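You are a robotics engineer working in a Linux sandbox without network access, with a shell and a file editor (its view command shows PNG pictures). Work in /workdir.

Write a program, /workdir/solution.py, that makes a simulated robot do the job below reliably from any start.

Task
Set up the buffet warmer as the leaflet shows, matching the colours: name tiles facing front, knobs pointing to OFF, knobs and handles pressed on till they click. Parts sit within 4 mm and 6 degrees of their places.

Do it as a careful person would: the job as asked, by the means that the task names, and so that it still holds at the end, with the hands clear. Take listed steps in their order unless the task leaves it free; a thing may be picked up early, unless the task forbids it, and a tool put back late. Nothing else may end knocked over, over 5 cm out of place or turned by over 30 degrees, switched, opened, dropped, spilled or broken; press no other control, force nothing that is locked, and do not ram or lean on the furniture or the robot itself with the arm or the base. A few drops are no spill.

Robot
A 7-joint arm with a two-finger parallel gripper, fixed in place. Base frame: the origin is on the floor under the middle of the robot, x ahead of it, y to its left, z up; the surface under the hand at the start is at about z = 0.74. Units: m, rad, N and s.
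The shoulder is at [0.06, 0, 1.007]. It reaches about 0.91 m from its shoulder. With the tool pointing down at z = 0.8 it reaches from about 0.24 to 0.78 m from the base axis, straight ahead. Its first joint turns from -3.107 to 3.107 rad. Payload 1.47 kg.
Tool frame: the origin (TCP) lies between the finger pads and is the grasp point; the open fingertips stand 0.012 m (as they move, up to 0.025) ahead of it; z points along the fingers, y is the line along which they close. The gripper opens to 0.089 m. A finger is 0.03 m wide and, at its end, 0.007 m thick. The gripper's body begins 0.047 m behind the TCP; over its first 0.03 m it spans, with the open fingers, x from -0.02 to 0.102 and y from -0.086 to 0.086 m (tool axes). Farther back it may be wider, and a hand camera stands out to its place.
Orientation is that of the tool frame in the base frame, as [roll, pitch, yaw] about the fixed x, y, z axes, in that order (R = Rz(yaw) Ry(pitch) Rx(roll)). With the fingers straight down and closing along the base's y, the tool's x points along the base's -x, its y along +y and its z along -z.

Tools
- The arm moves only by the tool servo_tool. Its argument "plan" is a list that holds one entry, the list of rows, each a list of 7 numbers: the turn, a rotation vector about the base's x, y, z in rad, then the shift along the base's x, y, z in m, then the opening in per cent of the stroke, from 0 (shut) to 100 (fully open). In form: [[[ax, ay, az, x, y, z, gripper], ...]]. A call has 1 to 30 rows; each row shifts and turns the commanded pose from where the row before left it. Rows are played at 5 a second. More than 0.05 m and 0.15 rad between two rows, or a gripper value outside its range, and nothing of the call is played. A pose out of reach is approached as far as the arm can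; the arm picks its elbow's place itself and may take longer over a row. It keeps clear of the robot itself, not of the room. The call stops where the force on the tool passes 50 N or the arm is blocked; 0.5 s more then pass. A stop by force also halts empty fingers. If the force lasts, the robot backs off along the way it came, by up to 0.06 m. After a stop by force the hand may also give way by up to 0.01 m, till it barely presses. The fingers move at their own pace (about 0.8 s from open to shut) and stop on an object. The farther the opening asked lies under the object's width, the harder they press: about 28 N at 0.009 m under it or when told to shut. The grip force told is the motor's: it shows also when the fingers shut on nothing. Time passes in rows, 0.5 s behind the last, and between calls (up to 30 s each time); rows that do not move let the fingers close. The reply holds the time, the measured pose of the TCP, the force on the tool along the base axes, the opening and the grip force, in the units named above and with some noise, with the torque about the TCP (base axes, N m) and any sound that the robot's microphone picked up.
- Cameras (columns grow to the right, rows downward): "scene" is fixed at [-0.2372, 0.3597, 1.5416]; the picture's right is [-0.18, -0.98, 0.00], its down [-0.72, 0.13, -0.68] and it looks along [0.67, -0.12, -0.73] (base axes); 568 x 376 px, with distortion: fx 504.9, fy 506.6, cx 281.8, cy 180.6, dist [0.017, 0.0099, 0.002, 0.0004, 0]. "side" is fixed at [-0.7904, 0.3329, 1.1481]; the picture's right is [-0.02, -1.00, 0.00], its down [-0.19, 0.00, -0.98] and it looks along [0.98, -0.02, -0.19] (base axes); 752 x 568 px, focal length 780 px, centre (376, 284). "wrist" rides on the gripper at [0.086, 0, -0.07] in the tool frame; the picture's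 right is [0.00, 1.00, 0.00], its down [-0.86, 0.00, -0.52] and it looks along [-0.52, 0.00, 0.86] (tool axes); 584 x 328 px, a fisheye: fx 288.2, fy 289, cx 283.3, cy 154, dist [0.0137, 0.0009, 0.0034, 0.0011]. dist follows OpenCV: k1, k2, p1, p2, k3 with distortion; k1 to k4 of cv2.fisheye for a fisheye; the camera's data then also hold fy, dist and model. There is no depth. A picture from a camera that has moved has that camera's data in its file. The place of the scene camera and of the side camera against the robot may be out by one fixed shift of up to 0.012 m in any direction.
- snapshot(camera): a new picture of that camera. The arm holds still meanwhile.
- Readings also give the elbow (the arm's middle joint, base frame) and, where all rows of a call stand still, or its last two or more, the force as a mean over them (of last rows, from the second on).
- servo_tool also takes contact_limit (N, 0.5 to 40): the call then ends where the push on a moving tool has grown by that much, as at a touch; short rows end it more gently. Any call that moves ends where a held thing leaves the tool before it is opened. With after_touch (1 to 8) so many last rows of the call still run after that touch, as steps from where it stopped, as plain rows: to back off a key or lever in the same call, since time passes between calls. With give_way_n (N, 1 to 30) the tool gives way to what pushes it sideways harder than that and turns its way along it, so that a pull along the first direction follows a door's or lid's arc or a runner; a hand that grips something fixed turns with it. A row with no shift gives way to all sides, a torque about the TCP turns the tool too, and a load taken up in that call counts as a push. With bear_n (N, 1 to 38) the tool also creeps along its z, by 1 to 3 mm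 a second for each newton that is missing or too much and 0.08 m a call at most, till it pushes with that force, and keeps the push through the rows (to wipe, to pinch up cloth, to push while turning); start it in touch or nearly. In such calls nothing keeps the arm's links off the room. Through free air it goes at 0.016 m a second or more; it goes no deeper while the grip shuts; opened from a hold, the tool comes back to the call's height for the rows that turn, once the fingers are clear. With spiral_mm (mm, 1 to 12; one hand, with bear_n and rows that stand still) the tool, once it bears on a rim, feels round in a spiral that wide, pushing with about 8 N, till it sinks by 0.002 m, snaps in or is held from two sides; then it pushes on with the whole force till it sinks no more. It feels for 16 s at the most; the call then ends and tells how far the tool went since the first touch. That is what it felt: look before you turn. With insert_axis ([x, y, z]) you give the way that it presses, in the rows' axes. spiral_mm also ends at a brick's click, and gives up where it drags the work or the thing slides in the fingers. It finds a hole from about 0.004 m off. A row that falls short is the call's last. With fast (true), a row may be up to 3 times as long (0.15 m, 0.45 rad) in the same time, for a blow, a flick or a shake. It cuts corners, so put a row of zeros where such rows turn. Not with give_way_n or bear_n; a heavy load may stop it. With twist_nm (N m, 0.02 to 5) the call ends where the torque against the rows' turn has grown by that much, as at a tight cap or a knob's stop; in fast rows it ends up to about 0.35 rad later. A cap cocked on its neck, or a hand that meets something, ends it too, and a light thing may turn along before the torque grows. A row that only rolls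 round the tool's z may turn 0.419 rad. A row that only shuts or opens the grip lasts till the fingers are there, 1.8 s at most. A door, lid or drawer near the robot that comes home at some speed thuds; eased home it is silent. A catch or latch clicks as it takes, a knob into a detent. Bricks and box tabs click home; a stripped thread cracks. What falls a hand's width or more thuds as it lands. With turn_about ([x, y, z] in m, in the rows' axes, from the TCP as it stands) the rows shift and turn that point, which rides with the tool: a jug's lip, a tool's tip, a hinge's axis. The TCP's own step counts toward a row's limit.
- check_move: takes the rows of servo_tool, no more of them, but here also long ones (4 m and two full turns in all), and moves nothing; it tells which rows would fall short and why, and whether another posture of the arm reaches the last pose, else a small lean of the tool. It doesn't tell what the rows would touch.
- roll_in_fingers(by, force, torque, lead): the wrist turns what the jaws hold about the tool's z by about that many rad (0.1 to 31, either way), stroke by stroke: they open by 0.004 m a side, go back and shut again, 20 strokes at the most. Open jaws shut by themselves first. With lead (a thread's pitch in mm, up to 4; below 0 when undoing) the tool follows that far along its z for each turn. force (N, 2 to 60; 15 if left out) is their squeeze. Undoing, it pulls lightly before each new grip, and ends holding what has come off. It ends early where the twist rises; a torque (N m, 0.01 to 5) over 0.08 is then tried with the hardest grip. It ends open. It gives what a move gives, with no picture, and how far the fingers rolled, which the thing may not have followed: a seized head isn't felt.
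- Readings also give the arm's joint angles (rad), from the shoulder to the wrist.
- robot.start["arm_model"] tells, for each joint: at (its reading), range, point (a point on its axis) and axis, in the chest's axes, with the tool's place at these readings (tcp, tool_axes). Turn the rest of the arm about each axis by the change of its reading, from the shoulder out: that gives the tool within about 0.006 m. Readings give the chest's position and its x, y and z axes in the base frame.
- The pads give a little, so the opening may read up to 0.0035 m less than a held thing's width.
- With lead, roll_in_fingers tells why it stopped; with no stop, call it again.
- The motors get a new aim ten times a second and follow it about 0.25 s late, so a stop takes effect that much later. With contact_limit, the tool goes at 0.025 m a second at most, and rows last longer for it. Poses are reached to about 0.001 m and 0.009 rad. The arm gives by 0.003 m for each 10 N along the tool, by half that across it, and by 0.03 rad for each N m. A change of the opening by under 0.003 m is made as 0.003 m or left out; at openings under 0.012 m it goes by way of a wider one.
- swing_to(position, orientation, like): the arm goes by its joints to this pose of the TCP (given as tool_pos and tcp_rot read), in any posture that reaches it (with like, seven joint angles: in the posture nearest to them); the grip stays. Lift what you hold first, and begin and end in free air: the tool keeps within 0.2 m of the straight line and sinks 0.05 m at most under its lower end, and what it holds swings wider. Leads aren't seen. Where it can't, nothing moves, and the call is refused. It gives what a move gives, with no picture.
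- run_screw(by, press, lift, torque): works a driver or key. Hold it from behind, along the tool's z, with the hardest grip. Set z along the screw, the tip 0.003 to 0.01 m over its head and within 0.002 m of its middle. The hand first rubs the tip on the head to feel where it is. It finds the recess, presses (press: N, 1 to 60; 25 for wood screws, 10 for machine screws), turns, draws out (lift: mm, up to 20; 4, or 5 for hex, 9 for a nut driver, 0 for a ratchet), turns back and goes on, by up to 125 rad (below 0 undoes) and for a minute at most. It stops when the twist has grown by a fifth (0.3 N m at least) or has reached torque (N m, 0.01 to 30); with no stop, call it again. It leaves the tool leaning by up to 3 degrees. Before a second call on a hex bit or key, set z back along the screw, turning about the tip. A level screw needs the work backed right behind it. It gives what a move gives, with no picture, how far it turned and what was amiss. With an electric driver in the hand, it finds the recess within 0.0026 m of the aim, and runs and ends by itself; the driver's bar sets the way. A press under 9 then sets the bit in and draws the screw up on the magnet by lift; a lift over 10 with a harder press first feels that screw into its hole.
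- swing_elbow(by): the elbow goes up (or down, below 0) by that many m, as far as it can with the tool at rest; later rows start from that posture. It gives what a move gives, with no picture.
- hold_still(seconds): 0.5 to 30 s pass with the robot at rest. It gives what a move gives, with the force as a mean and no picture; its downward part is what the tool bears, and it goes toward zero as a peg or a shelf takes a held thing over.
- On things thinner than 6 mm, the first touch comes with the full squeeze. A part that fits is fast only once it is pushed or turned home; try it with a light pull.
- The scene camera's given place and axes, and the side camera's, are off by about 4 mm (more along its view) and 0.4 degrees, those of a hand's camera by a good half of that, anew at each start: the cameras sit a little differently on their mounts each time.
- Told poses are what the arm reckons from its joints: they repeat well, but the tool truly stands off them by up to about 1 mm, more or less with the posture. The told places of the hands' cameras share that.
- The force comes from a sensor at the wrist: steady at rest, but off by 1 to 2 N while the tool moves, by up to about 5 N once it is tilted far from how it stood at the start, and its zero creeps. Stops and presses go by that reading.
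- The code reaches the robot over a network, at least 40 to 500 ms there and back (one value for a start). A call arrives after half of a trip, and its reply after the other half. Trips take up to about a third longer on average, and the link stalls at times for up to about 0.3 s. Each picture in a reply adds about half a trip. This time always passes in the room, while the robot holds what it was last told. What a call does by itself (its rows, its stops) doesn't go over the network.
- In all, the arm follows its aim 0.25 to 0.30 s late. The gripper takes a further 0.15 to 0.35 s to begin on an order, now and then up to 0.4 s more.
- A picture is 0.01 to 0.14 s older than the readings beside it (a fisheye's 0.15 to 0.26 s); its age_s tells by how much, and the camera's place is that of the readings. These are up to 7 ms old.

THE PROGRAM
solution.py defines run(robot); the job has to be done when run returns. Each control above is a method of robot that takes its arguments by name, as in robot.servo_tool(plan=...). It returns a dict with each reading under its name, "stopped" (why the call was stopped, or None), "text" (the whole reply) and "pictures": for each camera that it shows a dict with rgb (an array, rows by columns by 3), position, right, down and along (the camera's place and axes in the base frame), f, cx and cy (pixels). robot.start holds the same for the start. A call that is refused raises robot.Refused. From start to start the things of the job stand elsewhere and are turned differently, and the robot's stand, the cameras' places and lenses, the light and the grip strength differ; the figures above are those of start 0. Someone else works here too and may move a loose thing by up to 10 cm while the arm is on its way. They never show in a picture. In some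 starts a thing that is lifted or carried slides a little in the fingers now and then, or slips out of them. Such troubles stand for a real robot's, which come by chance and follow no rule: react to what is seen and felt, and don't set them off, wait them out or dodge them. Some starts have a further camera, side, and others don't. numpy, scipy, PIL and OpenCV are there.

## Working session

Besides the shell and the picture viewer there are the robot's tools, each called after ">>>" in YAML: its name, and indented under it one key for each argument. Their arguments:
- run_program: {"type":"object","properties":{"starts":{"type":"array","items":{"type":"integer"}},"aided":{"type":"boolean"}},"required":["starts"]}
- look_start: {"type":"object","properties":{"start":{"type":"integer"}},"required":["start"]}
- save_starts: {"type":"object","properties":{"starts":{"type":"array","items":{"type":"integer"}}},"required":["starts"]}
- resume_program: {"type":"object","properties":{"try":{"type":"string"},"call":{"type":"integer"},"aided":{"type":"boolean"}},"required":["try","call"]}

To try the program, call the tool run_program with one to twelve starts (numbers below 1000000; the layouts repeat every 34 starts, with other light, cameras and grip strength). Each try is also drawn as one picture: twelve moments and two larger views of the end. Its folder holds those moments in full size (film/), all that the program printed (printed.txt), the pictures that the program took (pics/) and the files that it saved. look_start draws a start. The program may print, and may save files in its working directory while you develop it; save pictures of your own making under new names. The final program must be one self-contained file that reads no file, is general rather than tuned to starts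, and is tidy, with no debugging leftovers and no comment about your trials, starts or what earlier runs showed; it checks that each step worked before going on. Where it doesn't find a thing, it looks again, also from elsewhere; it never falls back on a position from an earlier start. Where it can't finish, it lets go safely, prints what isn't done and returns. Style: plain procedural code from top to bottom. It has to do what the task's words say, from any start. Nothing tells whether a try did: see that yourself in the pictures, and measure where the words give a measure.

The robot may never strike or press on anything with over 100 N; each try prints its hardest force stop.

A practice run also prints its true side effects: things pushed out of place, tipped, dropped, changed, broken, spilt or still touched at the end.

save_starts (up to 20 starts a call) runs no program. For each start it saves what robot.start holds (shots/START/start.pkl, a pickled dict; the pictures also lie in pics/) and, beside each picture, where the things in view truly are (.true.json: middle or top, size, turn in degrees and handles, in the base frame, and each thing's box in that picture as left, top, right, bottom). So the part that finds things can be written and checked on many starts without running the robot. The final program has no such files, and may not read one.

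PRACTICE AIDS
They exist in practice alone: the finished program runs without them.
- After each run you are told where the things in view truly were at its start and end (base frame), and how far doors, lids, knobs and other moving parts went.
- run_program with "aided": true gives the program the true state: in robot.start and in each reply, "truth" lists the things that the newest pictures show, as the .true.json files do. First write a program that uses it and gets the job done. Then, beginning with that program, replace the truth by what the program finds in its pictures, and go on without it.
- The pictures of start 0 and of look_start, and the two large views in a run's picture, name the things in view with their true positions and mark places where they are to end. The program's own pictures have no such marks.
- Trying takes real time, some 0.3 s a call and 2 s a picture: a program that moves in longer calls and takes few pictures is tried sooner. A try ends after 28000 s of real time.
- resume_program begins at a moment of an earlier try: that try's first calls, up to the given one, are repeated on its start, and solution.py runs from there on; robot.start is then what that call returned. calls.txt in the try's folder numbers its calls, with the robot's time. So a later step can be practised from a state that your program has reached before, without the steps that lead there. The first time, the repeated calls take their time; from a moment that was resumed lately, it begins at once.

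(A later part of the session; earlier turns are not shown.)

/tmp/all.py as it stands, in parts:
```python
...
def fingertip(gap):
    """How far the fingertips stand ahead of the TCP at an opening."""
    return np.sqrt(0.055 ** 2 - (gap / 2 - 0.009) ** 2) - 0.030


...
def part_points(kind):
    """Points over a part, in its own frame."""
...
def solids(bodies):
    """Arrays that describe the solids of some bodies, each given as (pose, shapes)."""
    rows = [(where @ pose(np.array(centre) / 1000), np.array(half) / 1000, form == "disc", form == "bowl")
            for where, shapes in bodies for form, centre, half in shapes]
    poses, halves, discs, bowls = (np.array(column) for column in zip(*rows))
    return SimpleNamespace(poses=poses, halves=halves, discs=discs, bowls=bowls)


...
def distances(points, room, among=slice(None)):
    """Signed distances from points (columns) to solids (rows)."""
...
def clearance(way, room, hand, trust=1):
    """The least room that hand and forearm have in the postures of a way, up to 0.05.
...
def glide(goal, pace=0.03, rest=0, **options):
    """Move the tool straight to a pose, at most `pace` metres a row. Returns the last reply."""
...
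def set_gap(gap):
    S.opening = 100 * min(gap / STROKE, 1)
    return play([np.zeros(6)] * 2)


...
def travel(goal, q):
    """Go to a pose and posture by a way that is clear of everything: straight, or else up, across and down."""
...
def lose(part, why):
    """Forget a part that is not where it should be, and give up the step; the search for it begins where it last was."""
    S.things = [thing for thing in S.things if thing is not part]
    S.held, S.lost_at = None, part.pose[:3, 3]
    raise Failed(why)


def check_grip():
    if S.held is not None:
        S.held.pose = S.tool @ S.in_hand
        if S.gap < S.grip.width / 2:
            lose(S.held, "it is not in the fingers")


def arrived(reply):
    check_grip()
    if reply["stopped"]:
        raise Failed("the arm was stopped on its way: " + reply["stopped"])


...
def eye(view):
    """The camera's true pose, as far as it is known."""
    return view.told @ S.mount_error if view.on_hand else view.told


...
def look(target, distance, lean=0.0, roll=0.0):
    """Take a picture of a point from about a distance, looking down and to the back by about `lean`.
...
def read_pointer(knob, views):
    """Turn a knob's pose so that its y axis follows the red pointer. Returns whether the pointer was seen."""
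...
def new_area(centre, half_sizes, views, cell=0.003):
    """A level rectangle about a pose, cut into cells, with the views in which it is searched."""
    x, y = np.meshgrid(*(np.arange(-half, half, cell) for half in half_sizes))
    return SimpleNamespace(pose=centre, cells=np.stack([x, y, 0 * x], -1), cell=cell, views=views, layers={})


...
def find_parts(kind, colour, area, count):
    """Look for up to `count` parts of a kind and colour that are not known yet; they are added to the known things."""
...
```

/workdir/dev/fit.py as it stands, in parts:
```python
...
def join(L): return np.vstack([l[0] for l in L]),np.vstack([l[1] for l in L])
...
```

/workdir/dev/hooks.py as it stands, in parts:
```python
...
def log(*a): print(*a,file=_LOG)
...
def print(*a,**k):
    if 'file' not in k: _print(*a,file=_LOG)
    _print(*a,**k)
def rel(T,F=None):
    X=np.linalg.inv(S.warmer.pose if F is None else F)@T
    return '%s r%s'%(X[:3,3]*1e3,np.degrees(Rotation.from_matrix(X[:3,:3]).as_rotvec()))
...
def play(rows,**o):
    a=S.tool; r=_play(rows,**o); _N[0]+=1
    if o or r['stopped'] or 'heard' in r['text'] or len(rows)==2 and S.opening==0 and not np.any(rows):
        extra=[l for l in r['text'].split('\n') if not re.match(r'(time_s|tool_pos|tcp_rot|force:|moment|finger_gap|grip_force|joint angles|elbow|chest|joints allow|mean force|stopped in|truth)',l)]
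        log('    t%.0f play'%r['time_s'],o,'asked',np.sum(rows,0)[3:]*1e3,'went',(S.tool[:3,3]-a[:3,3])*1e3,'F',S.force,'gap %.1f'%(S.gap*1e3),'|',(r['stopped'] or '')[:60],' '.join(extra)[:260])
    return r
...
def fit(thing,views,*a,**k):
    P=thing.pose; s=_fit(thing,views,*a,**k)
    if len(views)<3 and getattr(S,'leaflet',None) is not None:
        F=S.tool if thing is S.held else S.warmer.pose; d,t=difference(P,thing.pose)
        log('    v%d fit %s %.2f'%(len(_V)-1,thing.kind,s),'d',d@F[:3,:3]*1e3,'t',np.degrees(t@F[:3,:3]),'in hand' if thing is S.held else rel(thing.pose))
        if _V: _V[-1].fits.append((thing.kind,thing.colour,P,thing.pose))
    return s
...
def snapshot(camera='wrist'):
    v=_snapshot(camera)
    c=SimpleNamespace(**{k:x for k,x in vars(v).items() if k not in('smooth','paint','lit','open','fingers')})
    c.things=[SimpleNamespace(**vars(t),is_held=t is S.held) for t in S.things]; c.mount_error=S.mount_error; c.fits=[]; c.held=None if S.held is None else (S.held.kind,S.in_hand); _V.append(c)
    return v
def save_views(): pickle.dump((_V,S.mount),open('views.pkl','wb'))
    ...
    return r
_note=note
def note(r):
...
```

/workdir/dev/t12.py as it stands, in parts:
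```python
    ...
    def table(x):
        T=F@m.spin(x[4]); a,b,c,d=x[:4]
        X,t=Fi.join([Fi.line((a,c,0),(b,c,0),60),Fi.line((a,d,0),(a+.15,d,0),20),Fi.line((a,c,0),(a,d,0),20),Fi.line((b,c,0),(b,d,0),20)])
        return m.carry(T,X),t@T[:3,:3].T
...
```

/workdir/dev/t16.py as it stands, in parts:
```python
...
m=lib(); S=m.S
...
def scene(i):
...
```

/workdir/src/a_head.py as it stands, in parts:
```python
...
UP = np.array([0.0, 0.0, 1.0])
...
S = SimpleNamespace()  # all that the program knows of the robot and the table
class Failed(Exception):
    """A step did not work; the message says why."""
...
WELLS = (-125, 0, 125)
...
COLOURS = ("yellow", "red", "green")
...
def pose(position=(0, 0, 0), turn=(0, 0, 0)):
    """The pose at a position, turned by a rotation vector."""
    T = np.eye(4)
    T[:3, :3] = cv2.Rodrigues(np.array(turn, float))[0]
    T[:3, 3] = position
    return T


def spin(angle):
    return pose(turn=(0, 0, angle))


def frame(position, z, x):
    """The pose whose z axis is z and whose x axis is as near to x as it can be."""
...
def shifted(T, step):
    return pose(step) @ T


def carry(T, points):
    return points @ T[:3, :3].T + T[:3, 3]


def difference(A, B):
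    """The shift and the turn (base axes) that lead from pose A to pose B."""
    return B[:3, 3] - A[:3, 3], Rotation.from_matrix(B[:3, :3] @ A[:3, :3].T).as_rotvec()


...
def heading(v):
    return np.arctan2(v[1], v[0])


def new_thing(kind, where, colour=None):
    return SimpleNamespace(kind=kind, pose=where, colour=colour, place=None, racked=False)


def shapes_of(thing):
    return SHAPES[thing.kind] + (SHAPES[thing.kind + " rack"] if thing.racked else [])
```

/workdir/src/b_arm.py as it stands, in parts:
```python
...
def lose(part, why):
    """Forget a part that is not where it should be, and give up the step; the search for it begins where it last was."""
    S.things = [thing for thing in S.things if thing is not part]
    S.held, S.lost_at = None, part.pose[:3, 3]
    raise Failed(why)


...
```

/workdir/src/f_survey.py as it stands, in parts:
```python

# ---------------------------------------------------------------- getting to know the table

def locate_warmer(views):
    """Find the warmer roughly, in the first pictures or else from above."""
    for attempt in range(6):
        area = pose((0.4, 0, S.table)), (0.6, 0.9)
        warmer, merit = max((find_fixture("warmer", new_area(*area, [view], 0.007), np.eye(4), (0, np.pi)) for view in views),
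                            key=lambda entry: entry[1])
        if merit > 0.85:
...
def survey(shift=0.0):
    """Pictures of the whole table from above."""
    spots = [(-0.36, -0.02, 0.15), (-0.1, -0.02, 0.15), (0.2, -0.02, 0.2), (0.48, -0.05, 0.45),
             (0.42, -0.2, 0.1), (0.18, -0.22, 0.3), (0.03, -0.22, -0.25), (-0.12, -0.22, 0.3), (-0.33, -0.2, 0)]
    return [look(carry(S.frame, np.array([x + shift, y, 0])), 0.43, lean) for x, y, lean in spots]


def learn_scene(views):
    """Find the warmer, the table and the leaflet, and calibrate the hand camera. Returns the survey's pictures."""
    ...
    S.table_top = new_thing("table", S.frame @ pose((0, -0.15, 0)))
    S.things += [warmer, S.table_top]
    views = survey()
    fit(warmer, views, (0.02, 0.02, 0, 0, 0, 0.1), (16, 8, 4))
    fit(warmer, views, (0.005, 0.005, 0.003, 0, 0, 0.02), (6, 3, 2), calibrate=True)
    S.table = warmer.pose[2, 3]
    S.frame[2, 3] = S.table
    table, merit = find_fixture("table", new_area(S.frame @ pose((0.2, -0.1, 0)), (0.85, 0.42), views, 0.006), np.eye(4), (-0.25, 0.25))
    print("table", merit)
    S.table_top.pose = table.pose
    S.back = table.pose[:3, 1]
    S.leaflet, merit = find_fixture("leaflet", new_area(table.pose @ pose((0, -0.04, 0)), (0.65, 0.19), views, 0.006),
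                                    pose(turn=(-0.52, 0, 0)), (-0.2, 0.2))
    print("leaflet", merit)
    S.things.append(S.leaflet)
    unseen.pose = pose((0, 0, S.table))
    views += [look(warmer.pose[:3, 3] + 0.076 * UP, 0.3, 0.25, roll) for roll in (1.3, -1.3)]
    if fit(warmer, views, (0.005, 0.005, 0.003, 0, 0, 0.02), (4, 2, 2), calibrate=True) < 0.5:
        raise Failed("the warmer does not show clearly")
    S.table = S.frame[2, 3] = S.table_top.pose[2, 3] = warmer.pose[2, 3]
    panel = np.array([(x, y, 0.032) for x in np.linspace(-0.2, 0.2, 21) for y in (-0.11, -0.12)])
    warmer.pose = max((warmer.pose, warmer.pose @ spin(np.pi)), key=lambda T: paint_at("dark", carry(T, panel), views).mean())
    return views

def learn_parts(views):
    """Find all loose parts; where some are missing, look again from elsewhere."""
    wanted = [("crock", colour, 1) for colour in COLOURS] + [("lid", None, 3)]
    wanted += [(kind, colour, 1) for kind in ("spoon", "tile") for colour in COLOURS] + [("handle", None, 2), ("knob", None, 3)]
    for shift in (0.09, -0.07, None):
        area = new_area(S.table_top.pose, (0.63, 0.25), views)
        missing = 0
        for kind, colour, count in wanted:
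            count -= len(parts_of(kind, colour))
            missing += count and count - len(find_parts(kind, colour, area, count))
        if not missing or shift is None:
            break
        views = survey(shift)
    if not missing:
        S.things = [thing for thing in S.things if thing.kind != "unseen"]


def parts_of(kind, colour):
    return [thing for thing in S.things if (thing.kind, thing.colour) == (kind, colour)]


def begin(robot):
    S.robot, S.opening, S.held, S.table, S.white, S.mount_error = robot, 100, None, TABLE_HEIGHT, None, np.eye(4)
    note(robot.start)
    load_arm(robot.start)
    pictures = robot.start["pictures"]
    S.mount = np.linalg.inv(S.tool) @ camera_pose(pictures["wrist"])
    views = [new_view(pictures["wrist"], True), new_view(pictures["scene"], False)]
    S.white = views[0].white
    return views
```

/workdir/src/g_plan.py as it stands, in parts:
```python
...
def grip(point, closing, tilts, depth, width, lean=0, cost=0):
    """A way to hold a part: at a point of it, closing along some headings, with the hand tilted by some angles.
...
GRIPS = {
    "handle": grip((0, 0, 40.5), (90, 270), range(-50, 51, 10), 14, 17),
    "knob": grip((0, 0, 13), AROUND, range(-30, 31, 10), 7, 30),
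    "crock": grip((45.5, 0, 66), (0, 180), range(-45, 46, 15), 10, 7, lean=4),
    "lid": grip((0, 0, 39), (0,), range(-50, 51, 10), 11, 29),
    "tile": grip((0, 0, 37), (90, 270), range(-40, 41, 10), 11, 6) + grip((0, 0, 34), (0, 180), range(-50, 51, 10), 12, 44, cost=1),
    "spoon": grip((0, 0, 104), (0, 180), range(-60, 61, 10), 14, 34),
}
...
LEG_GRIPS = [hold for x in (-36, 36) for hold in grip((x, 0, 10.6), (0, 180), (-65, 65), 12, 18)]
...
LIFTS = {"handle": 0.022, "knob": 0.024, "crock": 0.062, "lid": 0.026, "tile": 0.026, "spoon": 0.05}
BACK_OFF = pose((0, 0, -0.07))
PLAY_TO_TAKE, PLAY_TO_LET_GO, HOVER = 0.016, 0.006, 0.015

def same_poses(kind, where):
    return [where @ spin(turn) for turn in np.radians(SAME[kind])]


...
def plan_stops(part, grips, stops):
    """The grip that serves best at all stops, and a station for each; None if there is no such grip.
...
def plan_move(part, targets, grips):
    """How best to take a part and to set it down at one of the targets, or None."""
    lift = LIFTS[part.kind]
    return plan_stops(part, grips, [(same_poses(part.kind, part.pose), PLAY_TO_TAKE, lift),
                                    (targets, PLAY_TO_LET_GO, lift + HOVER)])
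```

```bash
cd /workdir; python - <<'E'
p='src/g_plan.py'; s=open(p).read()
s=s.replace('''    "tile": grip((0, 0, 37), (90, 270), range(-40, 41, 10), 11, 6) + grip((0, 0, 34), (0, 180), range(-50, 51, 10), 12, 44, cost=1),
    "spoon": grip((0, 0, 104), (0, 180), range(-60, 61, 10), 14, 34),''','''    "tile": [hold for x in (0, -10, 10) for hold in grip((x, 0, 37), (90, 270), range(-40, 41, 10), 7, 6, cost=abs(x) / 25)]
            + grip((0, 0, 34), (0, 180), range(-50, 51, 10), 12, 44, cost=1.5),
    "spoon": grip((0, 0, 104), (0, 180), range(-60, 61, 10), 12, 34),''')
s=s.replace("HOVER = 0.016, 0.006, 0.015","HOVER = 0.012, 0.007, 0.015")
open(p,'w').write(s)
p='src/f_survey.py'; s=open(p).read()
old=s[s.index('def learn_parts('):s.index('def parts_of(')]
new='''def find_missing(area):
    """Search an area for all parts that are not known. Returns whether all are known now."""
    complete = True
    for kind, colour, count in PARTS:
        count -= len(parts_of(kind, colour))
        if count and len(find_parts(kind, colour, area, count)) < count:
            complete = False
    return complete


def learn_parts(views):
    """Find all loose parts; where some are missing, look again from elsewhere."""
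    for shift in (0.09, -0.07, None):
        if find_missing(new_area(S.table_top.pose, (0.63, 0.25), views)):
            S.things = [thing for thing in S.things if thing.kind != "unseen"]
            break
        if shift is not None:
            views = survey(shift)


def search_again():
    """Look for a lost part: around where it last was, then all over the table."""
    spot, S.lost_at = np.r_[S.lost_at[:2], S.table], None
    S.things.append(new_thing("unseen", pose((0, 0, S.table))))
    views = [look(spot + aside * S.frame[:3, 0], 0.33, lean) for aside, lean in ((0, 0.1), (-0.07, 0.4), (0.07, -0.2))]
    find_missing(new_area(frame(spot, UP, S.table_top.pose[:3, 0]), (0.2, 0.2), views))
    complete = all(len(parts_of(kind, colour)) == count for kind, colour, count in PARTS)
    learn_parts(views if complete else survey())


'''
s=s.replace(old,new)
s=s.replace('''

# ---------------------------------------------------------------- getting to know the table
''','''

# ---------------------------------------------------------------- getting to know the table

PARTS = ([("crock", colour, 1) for colour in COLOURS] + [("lid", None, 3)]
         + [(kind, colour, 1) for kind in ("spoon", "tile") for colour in COLOURS] + [("handle", None, 2), ("knob", None, 3)])

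''')
s=s.replace('''    note(robot.start)
''','''    S.lost_at = None
    note(robot.start)
''')
s=s.replace('''    print("table", merit)\n''','').replace('''    print("leaflet", merit)\n''','')
open(p,'w').write(s)
p='src/a_head.py'; s=open(p).read()
s=s.replace("75.2","75.7")
open(p,'w').write(s)
E
cat > src/h_work.py <<'E'


# ---------------------------------------------------------------- taking and setting down

STILL = [np.zeros(6)] * 6
DOWN = [0, 0, -1]
# Where to feel for a seat that the part does not enter at once, in steps of its clearance.
TAPS = [(0, 0)] + [(radius * np.cos(angle), radius * np.sin(angle))
                   for radius, count in ((1, 6), (1.9, 12)) for angle in np.arange(count) * 2 * np.pi * (count // 2 - 1) / count]
CLEARANCES = {"handle": 0.0015, "knob": 0.0013, "crock": 0.003, "lid": 0.0025, "tile": 0.002, "spoon": 0.002}


def settle(goal):
    """Take out what is left of the way to a pose after a move."""
    for _ in range(2):
        step, turn = difference(S.tool, goal)
        if np.linalg.norm(step) > 0.0004 or np.linalg.norm(turn) > 0.004:
            arrived(glide(goal, pace=0.015, rest=1))


def measure(part, views):
    """Refit a part that rests on the table. Returns how well the pictures bear it out."""
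    turns = 0.1 * (part.kind in ("handle", "tile", "spoon"))
    support = fit(part, views, (0.005, 0.005, 0.0003, 0, 0, turns), (12, 6, 3, 2))
    if part.kind == "knob":
        read_pointer(part, views)
    return support


def measure_in_hand(view):
    """Find out how the held part lies between the fingers now."""
    part, about = S.held, S.tool @ pose((0, 0, fingertip(S.gap) - 0.01))
    part.pose = S.tool @ S.in_hand
    support = fit(part, [view], (0.003, 0, 0.003, 0, 0.1, 0), (14, 8, 4, 2), about)
    if part.kind == "knob":
        read_pointer(part, [view])
    part.pose = S.tool @ S.in_hand
    return support


def take(plan):
    """Look at a part from close by, grip it and lift it."""
    part, station, planned = plan.part, plan.stations[0], plan.part.pose
    hold = np.linalg.inv(planned) @ station.tool
    set_gap(plan.grip.width + PLAY_TO_TAKE)
    travel(station.tool @ BACK_OFF, station.back)
    for back in (BACK_OFF, pose((0, 0, -0.035))):
        settle(part.pose @ hold @ back)
        if measure(part, [snapshot()]) < 0.25:
            part.pose = planned
            lose(part, "it is not where it was")
        step, turn = difference(planned, part.pose)
        if np.linalg.norm(step) > 0.008 or np.linalg.norm(turn) > 0.2:
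            raise Failed("it has moved")
    settle(part.pose @ hold @ back)
    arrived(glide(part.pose @ hold, contact_limit=6))
    settle(part.pose @ hold)
    set_gap(0)
    S.held, S.grip, S.in_hand, S.taken_from = part, plan.grip, np.linalg.inv(hold), part.pose
    if part.racked and not any(np.allclose(rack.pose, part.pose, atol=0.02) for rack in parts_of(part.kind + " rack", None)):
        S.things.append(new_thing(part.kind + " rack", part.pose))
    part.racked = False
    measure_in_hand(snapshot())
    arrived(glide(shifted(S.tool, LIFTS[part.kind] * UP), pace=0.01, rest=1))


def carry_over(targets):
    """Carry the held part to above one of some poses. Returns that pose."""
    lift = LIFTS[S.held.kind] + HOVER
    hold = SimpleNamespace(tool=np.linalg.inv(S.in_hand), width=S.grip.width, cost=0)
    plan = plan_stops(S.held, [hold], [(targets, PLAY_TO_LET_GO, lift)])
    if plan is None:
        raise Failed("the hand has no room at its place")
    travel(shifted(plan.stations[0].tool, lift * UP), plan.stations[0].above)
    return plan.stations[0].tool @ S.in_hand


def as_seen(seat, view):
    """Where a seat on the warmer is by a picture from close by."""
    known = S.warmer.pose
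    support = fit(S.warmer, [view], (0.002, 0.002, 0.001, 0, 0, 0.003), (6, 3, 2))
    seen, S.warmer.pose = S.warmer.pose, known
    return seen @ np.linalg.inv(known) @ seat


def touch_down(goal):
    """Lower the held part till it touches. Returns how far it then is above the goal pose."""
    glide(shifted(goal @ np.linalg.inv(S.in_hand), -0.012 * UP), pace=0.002, contact_limit=3)
    check_grip()
    return S.held.pose[2, 3] - goal[2, 3]


def lower_into(seat):
    """Lower the held part into a seat, feeling around for it where it lands on the rim."""
    kind = S.held.kind
    height = LIFTS[kind] - 0.006
    for x, y in TAPS:
        aim = shifted(seat, S.warmer.pose[:3, :3] @ [x, y, 0] * CLEARANCES[kind])
        if (x, y) != (0, 0):
            arrived(glide(shifted(S.tool, 0.003 * UP)))
        settle(shifted(aim, height * UP) @ np.linalg.inv(S.in_hand))
        above = touch_down(aim)
        if above < 0.004:
            return
        height = above + 0.003
    raise Failed("it does not go into its seat")


def press_home(forces):
    """Press down ever harder till there is a click. Returns whether there was one."""
    clicked = any("snap" in play(STILL, bear_n=force, insert_axis=DOWN)["text"] for force in forces)
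    play(STILL, bear_n=2, insert_axis=DOWN)
    return clicked


def let_go():
    """Open the fingers and draw them back."""
    part, S.held = S.held, None
    part.pose = S.tool @ S.in_hand
    set_gap(S.grip.width + PLAY_TO_LET_GO)
    arrived(glide(S.tool @ BACK_OFF, pace=0.015, rest=1))


def put(place):
    """Set the held part into its place on the warmer and check that it sits there."""
    part = S.held
    seat = carry_over(same_poses(part.kind, S.warmer.pose @ place))
    view = snapshot()
    measure_in_hand(view)
    seat = as_seen(seat, view)
    lower_into(seat)
    if part.kind in ("handle", "knob"):
        press_home((8, 12, 16, 20, 25, 30, 36))
    let_go()
    part.pose = seat
    fit(part, [snapshot()], (0.003, 0.003, 0.003, 0.02, 0.02, 0.05 * (part.kind in ("handle", "tile", "spoon"))), (8, 4, 2))
    part.pose, part.place = seat, place


def free_spots(part, count):
    """Poses of a part standing on free spots of the table, near to where it is."""
    x, y = np.meshgrid(np.arange(-0.55, 0.56, 0.025), np.arange(-0.175, 0.18, 0.025))
    spots = carry(S.table_top.pose, np.column_stack([x.ravel(), y.ravel(), np.full(x.size, 0.02)]))
    others = [(thing.pose, shapes_of(thing)) for thing in S.things if thing is not part and thing.kind not in ("table", "unseen")]
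    free = distances(spots, solids(others)).min(0) - np.linalg.norm(part_points(part.kind)[:, :2], axis=1).max()
    costs = np.where(free > 0.012, np.linalg.norm(spots - part.pose[:3, 3], axis=1) - 6 * np.minimum(free, 0.05), np.inf)
    chosen = []
    while len(chosen) < count and np.isfinite(costs.min()):
        chosen.append(spots[costs.argmin()])
        costs[np.linalg.norm(spots - chosen[-1], axis=1) < 0.055] = np.inf
    return [pose(spot - 0.02 * UP, np.radians(turn) * UP) for spot in chosen for turn in range(0, 360, 30)]


def stand_up(part):
    """Stand a handle that lies on its side on its legs."""
    targets = [shifted(T, 0.006 * UP) for T in free_spots(part, 10)]
    plan = plan_stops(part, LEG_GRIPS, [([part.pose], PLAY_TO_TAKE, 0.04), (targets, PLAY_TO_LET_GO, 0.04)])
    if plan is None:
        raise Failed("it cannot be stood up")
    take(plan)
    spot = carry_over(targets)
    settle(shifted(spot, 0.008 * UP) @ np.linalg.inv(S.in_hand))
    touch_down(shifted(spot, 0.01 * UP))
    let_go()
    part.pose = shifted(spot, -0.006 * UP)


# ---------------------------------------------------------------- the job

SEATS = {"knob": (30, -95, 32), "crock": (0, 0, 25), "lid": (0, 0, 95.5), "tile": (-27, -95, 32), "spoon": (0, 74, 44)}


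def steps(order):
    jobs = [("handle", None, pose((x, 0, 0.076), (0, 0, np.pi / 2))) for x in (-0.2, 0.2)]
    for kind, seat in SEATS.items():
        jobs += [(kind, colour if kind in ("crock", "tile", "spoon") else None, pose(np.add(seat, (x, 0, 0)) / 1000))
                 for x, colour in zip(WELLS, order)]
    return jobs


def fetch(kind, colour, place):
    """Pick up a part for a place."""
    loose = [part for part in parts_of(kind, colour) if part.place is None]
    if not loose:
        raise Failed("it was not found")
    if all(part.pose[2, 2] < 0.9 for part in loose):
        stand_up(loose[0])
    targets = same_poses(kind, S.warmer.pose @ place)
    plans = [plan for plan in (plan_move(part, targets, GRIPS[kind]) for part in loose if part.pose[2, 2] > 0.9) if plan]
    if not plans:
        raise Failed("no grip reaches both it and its place")
    take(min(plans, key=lambda plan: plan.cost))


def do_step(kind, colour, place):
    """Bring a part to its place, starting over after a mishap. Returns whether it is there."""
    for _ in range(3):
        try:
            if S.lost_at is not None:
                search_again()
            if S.held is None:
                fetch(kind, colour, place)
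            put(place)
            return True
        except Failed as why:
            print(f"{colour or 'a'} {kind}: {why}")
    if S.held is not None:
        let_go()
    return False


def run(robot):
    learn_parts(learn_scene(begin(robot)))
    for job in steps(COLOURS):
        do_step(*job)
E
python - <<'E'
p='/workdir/dev/hooks.py'; s=open(p).read()
s=s[:s.index('_note=note')]+'''_note=note; _TRUE={}
def note(r):
    S.reply=r; _note(r)
    for t in r.get('truth') or []:
        L=_TRUE.setdefault(t['name'],[]); c=np.array(t['centre'])
        if np.linalg.norm(c-S.tool[:3,3])<.11 and S.gap<.05 and S.opening==0: continue
        if not any(np.linalg.norm(c-x)<.004 for x in L):
            if r['time_s']>70 or L and not any(k in t['name'] for k in('knob','lid')): log('    t%.0f NEWPOS'%r['time_s'],t['name'],c*1e3,'tilt',t['tilt'],'yaw',t['yaw'],'tool',S.tool[:3,3]*1e3,'was',[x*1e3 for x in L[-3:] if np.linalg.norm(c-x)<.15])
            L.append(c)
    return r
def true_of(part,r=None):
    T=(r or S.reply).get('truth') or []
    T=[t for t in T if part.kind==t['name'].split()[-1] and (part.colour is None or part.colour in t['name'])]
    if not T: return None
    mid=carry(part.pose,np.array([0,-.0225*(part.kind=='warmer'),dict(knob=10,crock=38,lid=23.5,tile=22,spoon=64,warmer=43)[part.kind]/1e3]))
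    t=min(T,key=lambda t:np.linalg.norm(t['centre']-mid))
    return t,np.array(t['centre'])-mid,(t['yaw']-np.degrees(heading(part.pose[:,0]))+180)%360-180
def versus(part,tag,F):
    x=true_of(part)
    if x: log('      TRUE %s-est'%tag,x[1]@F[:3,:3]*1e3,'yaw %.1f tilt'%x[2],x[0]['tilt'])
_mih=measure_in_hand
def measure_in_hand(view):
    r=_mih(view); play([np.zeros(6)]) if 'truth' in S.reply else 0; versus(S.held,'in hand',S.tool); return r
_take=take
def take(plan):
    p=plan.part; log('t%.0f TAKE'%S.reply['time_s'],p.kind,p.colour,'cost %.1f'%plan.cost,'w%.0f'%(plan.grip.width*1e3),'grip z',plan.grip.tool[:3,2],'x',plan.grip.tool[:3,0],'at',rel(p.pose),plan.stations[0].back); _take(plan)
_put=put
def put(place):
    p=S.held; _put(place); play([np.zeros(6)]) if 'truth' in S.reply else 0; versus(p,'placed',S.warmer.pose)
_td=touch_down
def touch_down(goal):
    r=_td(goal); log('      above %.1f'%(r*1e3)); return r
_lp=learn_parts
def learn_parts(views):
    _lp(views); log('t%.0f known'%S.reply['time_s'],' '.join('%s:%.2f'%(t.kind,getattr(t,'merit',0)) for t in S.things),'table %.4f'%S.table,'mount',rel(S.mount_error,np.eye(4)))
_run=run
def run(robot):
    try: _run(robot)
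    finally: save_views()
'''
s=s.replace("if o or r['stopped']","if o and o.get('contact_limit') not in (3,6) and o.get('bear_n') not in(2,8,12) or r['stopped'] and o.get('contact_limit')!=3")
open(p,'w').write(s)
E
touch dev/none.py; ./mk dev/none.py; python dev/t16.py 2 27; cat > dev/t19.py <<'E'
from t16 import *
for i in map(int,sys.argv[1:]):
    TT,w=scene(i); S.table_top=[t for t in S.things if t.kind=='table'][0]; S.table=.74
    h=[t for t in TT if t.kind=='handle'][0]; P=h.pose
    for yaw in (0,np.pi):
        h.pose=P@m.spin(yaw)@m.ON_SIDE; t0=time.time()
        targets=[m.shifted(T,.006*m.UP) for T in m.free_spots(h,10)]
        p=m.plan_stops(h,m.LEG_GRIPS,[([h.pose],.012,.04),(targets,.007,.04)])
        print(i,yaw,time.time()-t0,p and (p.cost,p.stations[0].tool[:3,2],(np.linalg.inv(w.pose)@p.stations[1].tool)[:3,2:].T,p.stations[1].above))
E
python dev/t19.py 3 6 11
```

```text
2
  handle c0.1 tilt 0 cam -90 | c0.2 tilt 0 cam -90
  knob   c3.8 tilt 0 cam  -0 | c3.3 tilt 0 cam 135 | c3.3 tilt 0 cam  45
  crock  c0.7 tilt 4 cam-105 | c0.7 tilt 4 cam -90 | c0.7 tilt 4 cam -90
  lid    c0.0 tilt10 cam-120 | c0.0 tilt 0 cam-105 | c0.0 tilt 0 cam -90
  tile   c4.4 tilt10 cam  -0 | c0.4 tilt20 cam-180 | c0.6 tilt20 cam-180
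  spoon  c2.2 tilt10 cam -90 | c2.0 tilt10 cam -90 | c0.5 tilt 0 cam -90
  32s
27
  handle c0.2 tilt 0 cam  90 | c0.6 tilt10 cam  90
  knob   c2.0 tilt20 cam 135 | c2.1 tilt20 cam 105 | c1.3 tilt30 cam -45
  crock  c0.7 tilt 4 cam  90 | c0.7 tilt 4 cam 105 | c0.7 tilt 4 cam  90
  lid    c0.0 tilt 0 cam 105 | c0.0 tilt 0 cam  90 | c0.0 tilt 0 cam  75
  tile   c3.3 tilt10 cam-180 | c0.4 tilt20 cam 180 | c0.8 tilt20 cam 180
  spoon  c3.4 tilt10 cam -90 | c5.1 tilt10 cam -90 | c3.6 tilt10 cam -90
  32s
3 0 3.601912498474121 (np.float64(8.622293555105182), array([ 0.3 ,  0.29, -0.91]), array([[ 0.63,  0.65, -0.42],
       [-0.51, -0.34,  0.03]]), array([ 2.31,  0.89, -0.25,  1.51, -0.73,  1.51,  2.42]))
3 3.141592653589793 3.0199148654937744 None
6 0 3.82637357711792 (np.float64(5.94807093997584), array([ 0.29,  0.3 , -0.91]), array([[ 0.88,  0.22, -0.42],
       [-0.49, -0.1 ,  0.03]]), array([ 1.63,  1.14, -0.23,  1.06, -0.77,  1.58,  2.25]))
6 3.141592653589793 3.0434770584106445 None
11 0 3.500267267227173 (np.float64(7.508626851181789), array([ 0.31,  0.28, -0.91]), array([[ 0.86,  0.28, -0.42],
       [-0.49, -0.33,  0.03]]), array([ 2.12,  0.99, -0.3 ,  1.32, -0.46,  1.75,  2.5 ]))
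11 3.141592653589793 2.953578233718872 None
```

>>> run_program:
  starts: [2,3,6,27,41,47]
  aided: true

```text
start 2: the program ran to its end; ended at 1097 s after 578 calls; force stops 0; side effects: none; picture: runs/013_start2/film.png
truly, at the start (base frame, m): buffet warmer middle [0.521, 0.324, 0.783], turned 136.0 degrees; yellow crock middle [0.218, 0.491, 0.778], turned 47.0 degrees; crock lid middle [0.546, -0.039, 0.763], turned 41.0 degrees; yellow name tile middle [0.321, 0.168, 0.774], turned -48.0 degrees; yellow buffet spoon middle [0.483, 0.024, 0.816], turned -42.0 degrees; red crock middle [0.334, 0.6, 0.778], turned 3.0 degrees; crock lid middle [0.745, -0.124, 0.763], turned 49.0 degrees; red name tile middle [0.219, 0.279, 0.774], turned -48.0 degrees; red buffet spoon middle [0.439, 0.064, 0.816], turned -42.0 degrees; green crock middle [0.142, 0.371, 0.778], turned -38.0 degrees; crock lid middle [0.679, 0.0, 0.763], turned 45.0 degrees; green name tile middle [0.27, 0.224, 0.774], turned -48.0 degrees; green buffet spoon middle [0.394, 0.104, 0.816], turned -42.0 degrees; white heat knob middle [0.269, 0.348, 0.75], turned -3.0 degrees; white heat knob middle [0.299, 0.288, 0.75], turned -112.0 degrees; white heat knob middle [0.371, 0.246, 0.75], turned -66.0 degrees
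truly, at the end (base frame, m): buffet warmer middle [0.521, 0.324, 0.783], turned 136.0 degrees; yellow crock middle [0.596, 0.223, 0.803], turned 4.0 degrees; crock lid middle [0.414, 0.393, 0.859], turned 87.0 degrees; yellow name tile middle [0.681, 0.271, 0.794], turned 136.0 degrees; yellow buffet spoon middle [0.544, 0.166, 0.844], turned 137.0 degrees; red crock middle [0.504, 0.309, 0.803], turned -24.0 degrees; crock lid middle [0.505, 0.308, 0.859], turned 96.0 degrees; red name tile middle [0.59, 0.357, 0.794], turned 136.0 degrees; red buffet spoon middle [0.455, 0.254, 0.844], turned 136.0 degrees; green crock middle [0.416, 0.393, 0.803], turned -66.0 degrees; crock lid middle [0.596, 0.221, 0.859], turned 61.0 degrees; green name tile middle [0.501, 0.444, 0.794], turned 136.0 degrees; green buffet spoon middle [0.363, 0.341, 0.844], turned 137.0 degrees; white heat knob middle [0.459, 0.483, 0.782], turned 134.0 degrees; white heat knob middle [0.64, 0.31, 0.782], turned 137.0 degrees; white heat knob middle [0.549, 0.397, 0.782], turned 137.0 degrees
green tile: it is not where it was

start 3: the program ran to its end; ended at 1010 s after 613 calls; force stops 0; side effects: none; picture: runs/013_start3/film.png
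truly, at the start (base frame, m): buffet warmer middle [0.547, 0.37, 0.783], turned -46.0 degrees; yellow crock middle [0.251, 0.512, 0.778], turned -114.0 degrees; crock lid middle [0.588, 0.001, 0.763], turned 45.0 degrees; yellow name tile middle [0.37, 0.201, 0.774], turned -42.0 degrees; yellow buffet spoon middle [0.493, 0.047, 0.816], turned -41.0 degrees; red crock middle [0.304, 0.646, 0.778], turned 126.0 degrees; crock lid middle [0.759, -0.092, 0.763], turned 140.0 degrees; red name tile middle [0.258, 0.301, 0.774], turned -42.0 degrees; red buffet spoon middle [0.448, 0.086, 0.816], turned -41.0 degrees; green crock middle [0.161, 0.409, 0.778], turned -143.0 degrees; crock lid middle [0.714, 0.035, 0.763], turned 45.0 degrees; green name tile middle [0.314, 0.251, 0.774], turned -42.0 degrees; green buffet spoon middle [0.403, 0.126, 0.816], turned -41.0 degrees; white heat knob middle [0.273, 0.396, 0.75], turned -22.0 degrees; white heat knob middle [0.317, 0.346, 0.75], turned -104.0 degrees; white heat knob middle [0.375, 0.285, 0.75], turned 8.0 degrees
truly, at the end (base frame, m): buffet warmer middle [0.547, 0.37, 0.783], turned -46.0 degrees; yellow crock middle [0.48, 0.475, 0.803], turned -132.0 degrees; crock lid middle [0.479, 0.475, 0.859], turned 89.0 degrees; yellow name tile middle [0.389, 0.43, 0.794], turned -46.0 degrees; yellow buffet spoon middle [0.531, 0.527, 0.844], turned -50.0 degrees; red crock middle [0.562, 0.388, 0.803], turned 111.0 degrees; crock lid middle [0.649, 0.295, 0.859], turned 169.0 degrees; red name tile middle [0.476, 0.34, 0.794], turned -46.0 degrees; red buffet spoon middle [0.617, 0.438, 0.844], turned -45.0 degrees; green crock middle [0.65, 0.296, 0.803], turned 156.0 degrees; crock lid middle [0.563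, 0.387, 0.859], turned 88.0 degrees; green name tile middle [0.562, 0.25, 0.794], turned -47.0 degrees; green buffet spoon middle [0.704, 0.346, 0.844], turned -46.0 degrees; white heat knob middle [0.515, 0.298, 0.782], turned -46.0 degrees; white heat knob middle [0.602, 0.208, 0.782], turned -46.0 degrees; white heat knob middle [0.429, 0.389, 0.782], turned -51.0 degrees
a handle: it cannot be stood up
a handle: it cannot be stood up
a handle: it cannot be stood up
a knob: it is not where it was
a knob: it is not where it was

start 6: the program ran to its end; ended at 1244 s after 913 calls; force stops 0; side effects: none; picture: runs/013_start6/film.png
truly, at the start (base frame, m): buffet warmer middle [0.704, 0.275, 0.783], turned -44.0 degrees; yellow crock middle [0.428, 0.454, 0.778], turned -166.0 degrees; crock lid middle [0.753, -0.055, 0.763], turned 43.0 degrees; yellow name tile middle [0.457, 0.142, 0.774], turned -48.0 degrees; yellow buffet spoon middle [0.631, -0.026, 0.816], turned -44.0 degrees; red crock middle [0.542, 0.552, 0.778], turned -114.0 degrees; crock lid middle [0.813, -0.187, 0.763], turned -106.0 degrees; red name tile middle [0.356, 0.253, 0.774], turned -48.0 degrees; red buffet spoon middle [0.588, 0.016, 0.816], turned -44.0 degrees; green crock middle [0.299, 0.355, 0.778], turned 149.0 degrees; crock lid middle [0.91, -0.097, 0.763], turned -137.0 degrees; green name tile middle [0.407, 0.198, 0.774], turned -48.0 degrees; green buffet spoon middle [0.545, 0.057, 0.816], turned -44.0 degrees; white heat knob middle [0.425, 0.31, 0.75], turned -7.0 degrees; white heat knob middle [0.466, 0.255, 0.75], turned -106.0 degrees; white heat knob middle [0.523, 0.208, 0.75], turned 14.0 degrees
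truly, at the end (base frame, m): buffet warmer middle [0.704, 0.275, 0.783], turned -44.0 degrees; yellow crock middle [0.628, 0.376, 0.803], turned -168.0 degrees; crock lid middle [0.712, 0.292, 0.863], turned 75.0 degrees; yellow name tile middle [0.457, 0.142, 0.774], turned -48.0 degrees; yellow buffet spoon middle [0.631, -0.026, 0.816], turned -44.0 degrees; red crock middle [0.72, 0.291, 0.803], turned -146.0 degrees; crock lid middle [0.814, 0.207, 0.859], turned -82.0 degrees; red name tile middle [0.356, 0.253, 0.774], turned -48.0 degrees; red buffet spoon middle [0.588, 0.016, 0.816], turned -44.0 degrees; green crock middle [0.813, 0.207, 0.803], turned 91.0 degrees; crock lid middle [0.91, -0.097, 0.763], turned -137.0 degrees; green name tile middle [0.407, 0.198, 0.774], turned -48.0 degrees; green buffet spoon middle [0.545, 0.057, 0.816], turned -44.0 degrees; white heat knob middle [0.675, 0.202, 0.782], turned -49.0 degrees; white heat knob middle [0.765, 0.116, 0.782], turned -44.0 degrees; white heat knob middle [0.585, 0.289, 0.782], turned -49.0 degrees
a handle: it cannot be stood up
a handle: it cannot be stood up
a handle: it cannot be stood up
a lid: it does not go into its seat
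a lid: it does not go into its seat
a lid: it does not go into its seat
a lid: it does not go into its seat
a lid: it does not go into its seat
a lid: it does not go into its seat
a lid: it is not in the fingers
a lid: no grip reaches both it and its place
a lid: no grip reaches both it and its place
yellow tile: no grip reaches both it and its place
yellow tile: no grip reaches both it and its place
yellow tile: no grip reaches both it and its place
red tile: no grip reaches both it and its place
red tile: no grip reaches both it and its place
red tile: no grip reaches both it and its place
green tile: no grip reaches both it and its place
green tile: no grip reaches both it and its place
green tile: no grip reaches both it and its place
yellow spoon: no grip reaches both it and its place
yellow spoon: no grip reaches both it and its place
yellow spoon: no grip reaches both it and its place
red spoon: no grip reaches both it and its place
red spoon: no grip reaches both it and its place
red spoon: no grip reaches both it and its place
green spoon: no grip reaches both it and its place
green spoon: no grip reaches both it and its place
green spoon: no grip reaches both it and its place

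start 27: the program ran to its end; ended at 768 s after 461 calls; force stops 0; side effects: none; picture: runs/013_start27/film.png
truly, at the start (base frame, m): buffet warmer middle [0.445, 0.391, 0.783], turned -47.0 degrees; yellow crock middle [0.175, 0.537, 0.778], turned 129.0 degrees; crock lid middle [0.535, -0.034, 0.763], turned 133.0 degrees; yellow name tile middle [0.291, 0.185, 0.774], turned -44.0 degrees; yellow buffet spoon middle [0.412, 0.045, 0.816], turned -46.0 degrees; red crock middle [0.27, 0.641, 0.778], turned 79.0 degrees; crock lid middle [0.713, -0.096, 0.763], turned -62.0 degrees; red name tile middle [0.184, 0.29, 0.774], turned -44.0 degrees; red buffet spoon middle [0.37, 0.088, 0.816], turned -46.0 degrees; green crock middle [0.11, 0.411, 0.778], turned 65.0 degrees; crock lid middle [0.646, 0.025, 0.763], turned 48.0 degrees; green name tile middle [0.237, 0.238, 0.774], turned -44.0 degrees; green buffet spoon middle [0.329, 0.131, 0.816], turned -46.0 degrees; white heat knob middle [0.21, 0.374, 0.75], turned -19.0 degrees; white heat knob middle [0.264, 0.347, 0.75], turned -88.0 degrees; white heat knob middle [0.309, 0.283, 0.75], turned -10.0 degrees
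truly, at the end (base frame, m): buffet warmer middle [0.445, 0.391, 0.783], turned -47.0 degrees; yellow crock middle [0.175, 0.537, 0.778], turned 129.0 degrees; crock lid middle [0.535, -0.034, 0.763], turned 133.0 degrees; yellow name tile middle [0.291, 0.185, 0.774], turned -44.0 degrees; yellow buffet spoon middle [0.412, 0.045, 0.816], turned -46.0 degrees; red crock middle [0.27, 0.641, 0.778], turned 79.0 degrees; crock lid middle [0.713, -0.096, 0.763], turned -62.0 degrees; red name tile middle [0.184, 0.29, 0.774], turned -44.0 degrees; red buffet spoon middle [0.37, 0.088, 0.816], turned -46.0 degrees; green crock middle [0.11, 0.411, 0.778], turned 65.0 degrees; crock lid middle [0.646, 0.025, 0.763], turned 48.0 degrees; green name tile middle [0.237, 0.238, 0.774], turned -44.0 degrees; green buffet spoon middle [0.329, 0.131, 0.816], turned -46.0 degrees; white heat knob middle [0.21, 0.374, 0.75], turned -19.0 degrees; white heat knob middle [0.264, 0.347, 0.75], turned -88.0 degrees; white heat knob middle [0.319, 0.415, 0.789], turned -50.0 degrees
a knob: it does not go into its seat
a knob: it does not go into its seat
a knob: it does not go into its seat
a knob: it has moved
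a knob: it is not where it was
a knob: no grip reaches both it and its place
a knob: no grip reaches both it and its place
a knob: no grip reaches both it and its place
a knob: no grip reaches both it and its place
yellow crock: no grip reaches both it and its place
yellow crock: no grip reaches both it and its place
yellow crock: no grip reaches both it and its place
red crock: no grip reaches both it and its place
red crock: no grip reaches both it and its place
red crock: no grip reaches both it and its place
green crock: no grip reaches both it and its place
green crock: no grip reaches both it and its place
green crock: no grip reaches both it and its place
a lid: no grip reaches both it and its place
a lid: no grip reaches both it and its place
a lid: no grip reaches both it and its place
a lid: no grip reaches both it and its place
a lid: no grip reaches both it and its place
a lid: no grip reaches both it and its place
a lid: no grip reaches both it and its place
a lid: no grip reaches both it and its place
a lid: no grip reaches both it and its place
yellow tile: no grip reaches both it and its place
yellow tile: no grip reaches both it and its place
yellow tile: no grip reaches both it and its place
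red tile: no grip reaches both it and its place
red tile: no grip reaches both it and its place
red tile: no grip reaches both it and its place
green tile: no grip reaches both it and its place
green tile: no grip reaches both it and its place
green tile: no grip reaches both it and its place
yellow spoon: no grip reaches both it and its place
yellow spoon: no grip reaches both it and its place
yellow spoon: no grip reaches both it and its place
red spoon: no grip reaches both it and its place
red spoon: no grip reaches both it and its place
red spoon: no grip reaches both it and its place
green spoon: no grip reaches both it and its place
green spoon: no grip reaches both it and its place
green spoon: no grip reaches both it and its place

start 41: the program ran to its end; ended at 1609 s after 1096 calls; force stops 0; side effects: none; picture: runs/013_start41/film.png
truly, at the start (base frame, m): buffet warmer middle [0.618, 0.262, 0.783], turned -44.0 degrees; yellow crock middle [0.351, 0.465, 0.778], turned 47.0 degrees; crock lid middle [0.659, -0.069, 0.763], turned 45.0 degrees; yellow name tile middle [0.436, 0.114, 0.774], turned -39.0 degrees; yellow buffet spoon middle [0.578, -0.031, 0.816], turned -52.0 degrees; red crock middle [0.448, 0.556, 0.778], turned 15.0 degrees; crock lid middle [0.857, -0.161, 0.763], turned 63.0 degrees; red name tile middle [0.32, 0.209, 0.774], turned -39.0 degrees; red buffet spoon middle [0.541, 0.016, 0.816], turned -52.0 degrees; green crock middle [0.238, 0.351, 0.778], turned -100.0 degrees; crock lid middle [0.785, -0.035, 0.763], turned 45.0 degrees; green name tile middle [0.378, 0.162, 0.774], turned -39.0 degrees; green buffet spoon middle [0.504, 0.063, 0.816], turned -52.0 degrees; white heat knob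 middle [0.369, 0.3, 0.75], turned -40.0 degrees; white heat knob middle [0.408, 0.259, 0.75], turned -97.0 degrees; white heat knob middle [0.457, 0.217, 0.75], turned 25.0 degrees
truly, at the end (base frame, m): buffet warmer middle [0.618, 0.262, 0.783], turned -44.0 degrees; yellow crock middle [0.544, 0.364, 0.803], turned 32.0 degrees; crock lid middle [0.543, 0.365, 0.859], turned 91.0 degrees; yellow name tile middle [0.459, 0.317, 0.794], turned -44.0 degrees; yellow buffet spoon middle [0.596, 0.419, 0.844], turned -44.0 degrees; red crock middle [0.63, 0.278, 0.803], turned 24.0 degrees; crock lid middle [0.857, -0.161, 0.763], turned 63.0 degrees; red name tile middle [0.549, 0.228, 0.794], turned -44.0 degrees; red buffet spoon middle [0.686, 0.331, 0.844], turned -44.0 degrees; green crock middle [0.724, 0.189, 0.803], turned -122.0 degrees; crock lid middle [0.719, 0.191, 0.863], turned 60.0 degrees; green name tile middle [0.637, 0.141, 0.794], turned -44.0 degrees; green buffet spoon middle [0.775, 0.244, 0.844], turned -44.0 degrees; white heat knob middle [0.369, 0.3, 0.75], turned -40.0 degrees; white heat knob middle [0.679, 0.102, 0.782], turned -45.0 degrees; white heat knob middle [0.5, 0.276, 0.782], turned -43.0 degrees
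a knob: it is not where it was
a knob: it is not where it was
a knob: it is not where it was
red crock: it is not where it was
red crock: it does not go into its seat
a lid: it does not go into its seat
a lid: it does not go into its seat
a lid: it does not go into its seat
a lid: it does not go into its seat
a lid: it does not go into its seat
a lid: it does not go into its seat

start 47: the program ran to its end; ended at 568 s after 355 calls; force stops 0; side effects: none; picture: runs/013_start47/film.png
truly, at the start (base frame, m): buffet warmer middle [0.68, 0.325, 0.783], turned -46.0 degrees; yellow crock middle [0.379, 0.445, 0.778], turned 45.0 degrees; crock lid middle [0.719, -0.088, 0.763], turned -37.0 degrees; yellow name tile middle [0.468, 0.156, 0.774], turned -38.0 degrees; yellow buffet spoon middle [0.642, -0.014, 0.816], turned -52.0 degrees; red crock middle [0.439, 0.576, 0.778], turned 125.0 degrees; crock lid middle [0.904, -0.129, 0.763], turned -145.0 degrees; red name tile middle [0.35, 0.248, 0.774], turned -38.0 degrees; red buffet spoon middle [0.605, 0.033, 0.816], turned -52.0 degrees; green crock middle [0.26, 0.368, 0.778], turned -14.0 degrees; crock lid middle [0.822, -0.004, 0.763], turned 48.0 degrees; green name tile middle [0.409, 0.202, 0.774], turned -38.0 degrees; green buffet spoon middle [0.569, 0.081, 0.816], turned -52.0 degrees; white heat knob middle [0.421, 0.352, 0.75], turned -21.0 degrees; white heat knob middle [0.441, 0.281, 0.75], turned -106.0 degrees; white heat knob middle [0.493, 0.231, 0.75], turned 33.0 degrees
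truly, at the end (base frame, m): buffet warmer middle [0.679, 0.325, 0.783], turned -46.0 degrees; yellow crock middle [0.379, 0.445, 0.778], turned 45.0 degrees; crock lid middle [0.719, -0.088, 0.763], turned -37.0 degrees; yellow name tile middle [0.468, 0.156, 0.774], turned -38.0 degrees; yellow buffet spoon middle [0.642, -0.014, 0.816], turned -52.0 degrees; red crock middle [0.439, 0.576, 0.778], turned 125.0 degrees; crock lid middle [0.904, -0.129, 0.763], turned -145.0 degrees; red name tile middle [0.35, 0.248, 0.774], turned -38.0 degrees; red buffet spoon middle [0.605, 0.033, 0.816], turned -52.0 degrees; green crock middle [0.26, 0.368, 0.778], turned -14.0 degrees; crock lid middle [0.822, -0.004, 0.763], turned 48.0 degrees; green name tile middle [0.409, 0.202, 0.774], turned -38.0 degrees; green buffet spoon middle [0.569, 0.081, 0.816], turned -52.0 degrees; white heat knob middle [0.421, 0.352, 0.75], turned -21.0 degrees; white heat knob middle [0.441, 0.281, 0.75], turned -106.0 degrees; white heat knob middle [0.493, 0.231, 0.75], turned 33.0 degrees
a handle: it does not go into its seat
a handle: it does not go into its seat
a handle: it does not go into its seat
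a handle: it is not where it was
a handle: no grip reaches both it and its place
a handle: no grip reaches both it and its place
a knob: no grip reaches both it and its place
a knob: no grip reaches both it and its place
a knob: no grip reaches both it and its place
a knob: no grip reaches both it and its place
a knob: no grip reaches both it and its place
a knob: no grip reaches both it and its place
a knob: no grip reaches both it and its place
a knob: no grip reaches both it and its place
a knob: no grip reaches both it and its place
yellow crock: no grip reaches both it and its place
yellow crock: no grip reaches both it and its place
yellow crock: no grip reaches both it and its place
red crock: no grip reaches both it and its place
red crock: no grip reaches both it and its place
red crock: no grip reaches both it and its place
green crock: no grip reaches both it and its place
green crock: no grip reaches both it and its place
green crock: no grip reaches both it and its place
a lid: no grip reaches both it and its place
a lid: no grip reaches both it and its place
a lid: no grip reaches both it and its place
a lid: no grip reaches both it and its place
a lid: no grip reaches both it and its place
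a lid: no grip reaches both it and its place
a lid: no grip reaches both it and its place
a lid: no grip reaches both it and its place
a lid: no grip reaches both it and its place
yellow tile: no grip reaches both it and its place
yellow tile: no grip reaches both it and its place
yellow tile: no grip reaches both it and its place
red tile: no grip reaches both it and its place
red tile: no grip reaches both it and its place
red tile: no grip reaches both it and its place
green tile: no grip reaches both it and its place
green tile: no grip reaches both it and its place
green tile: no grip reaches both it and its place
yellow spoon: no grip reaches both it and its place
yellow spoon: no grip reaches both it and its place
yellow spoon: no grip reaches both it and its place
red spoon: no grip reaches both it and its place
red spoon: no grip reaches both it and its place
red spoon: no grip reaches both it and its place
green spoon: no grip reaches both it and its place
green spoon: no grip reaches both it and its place
green spoon: no grip reaches both it and its place
```

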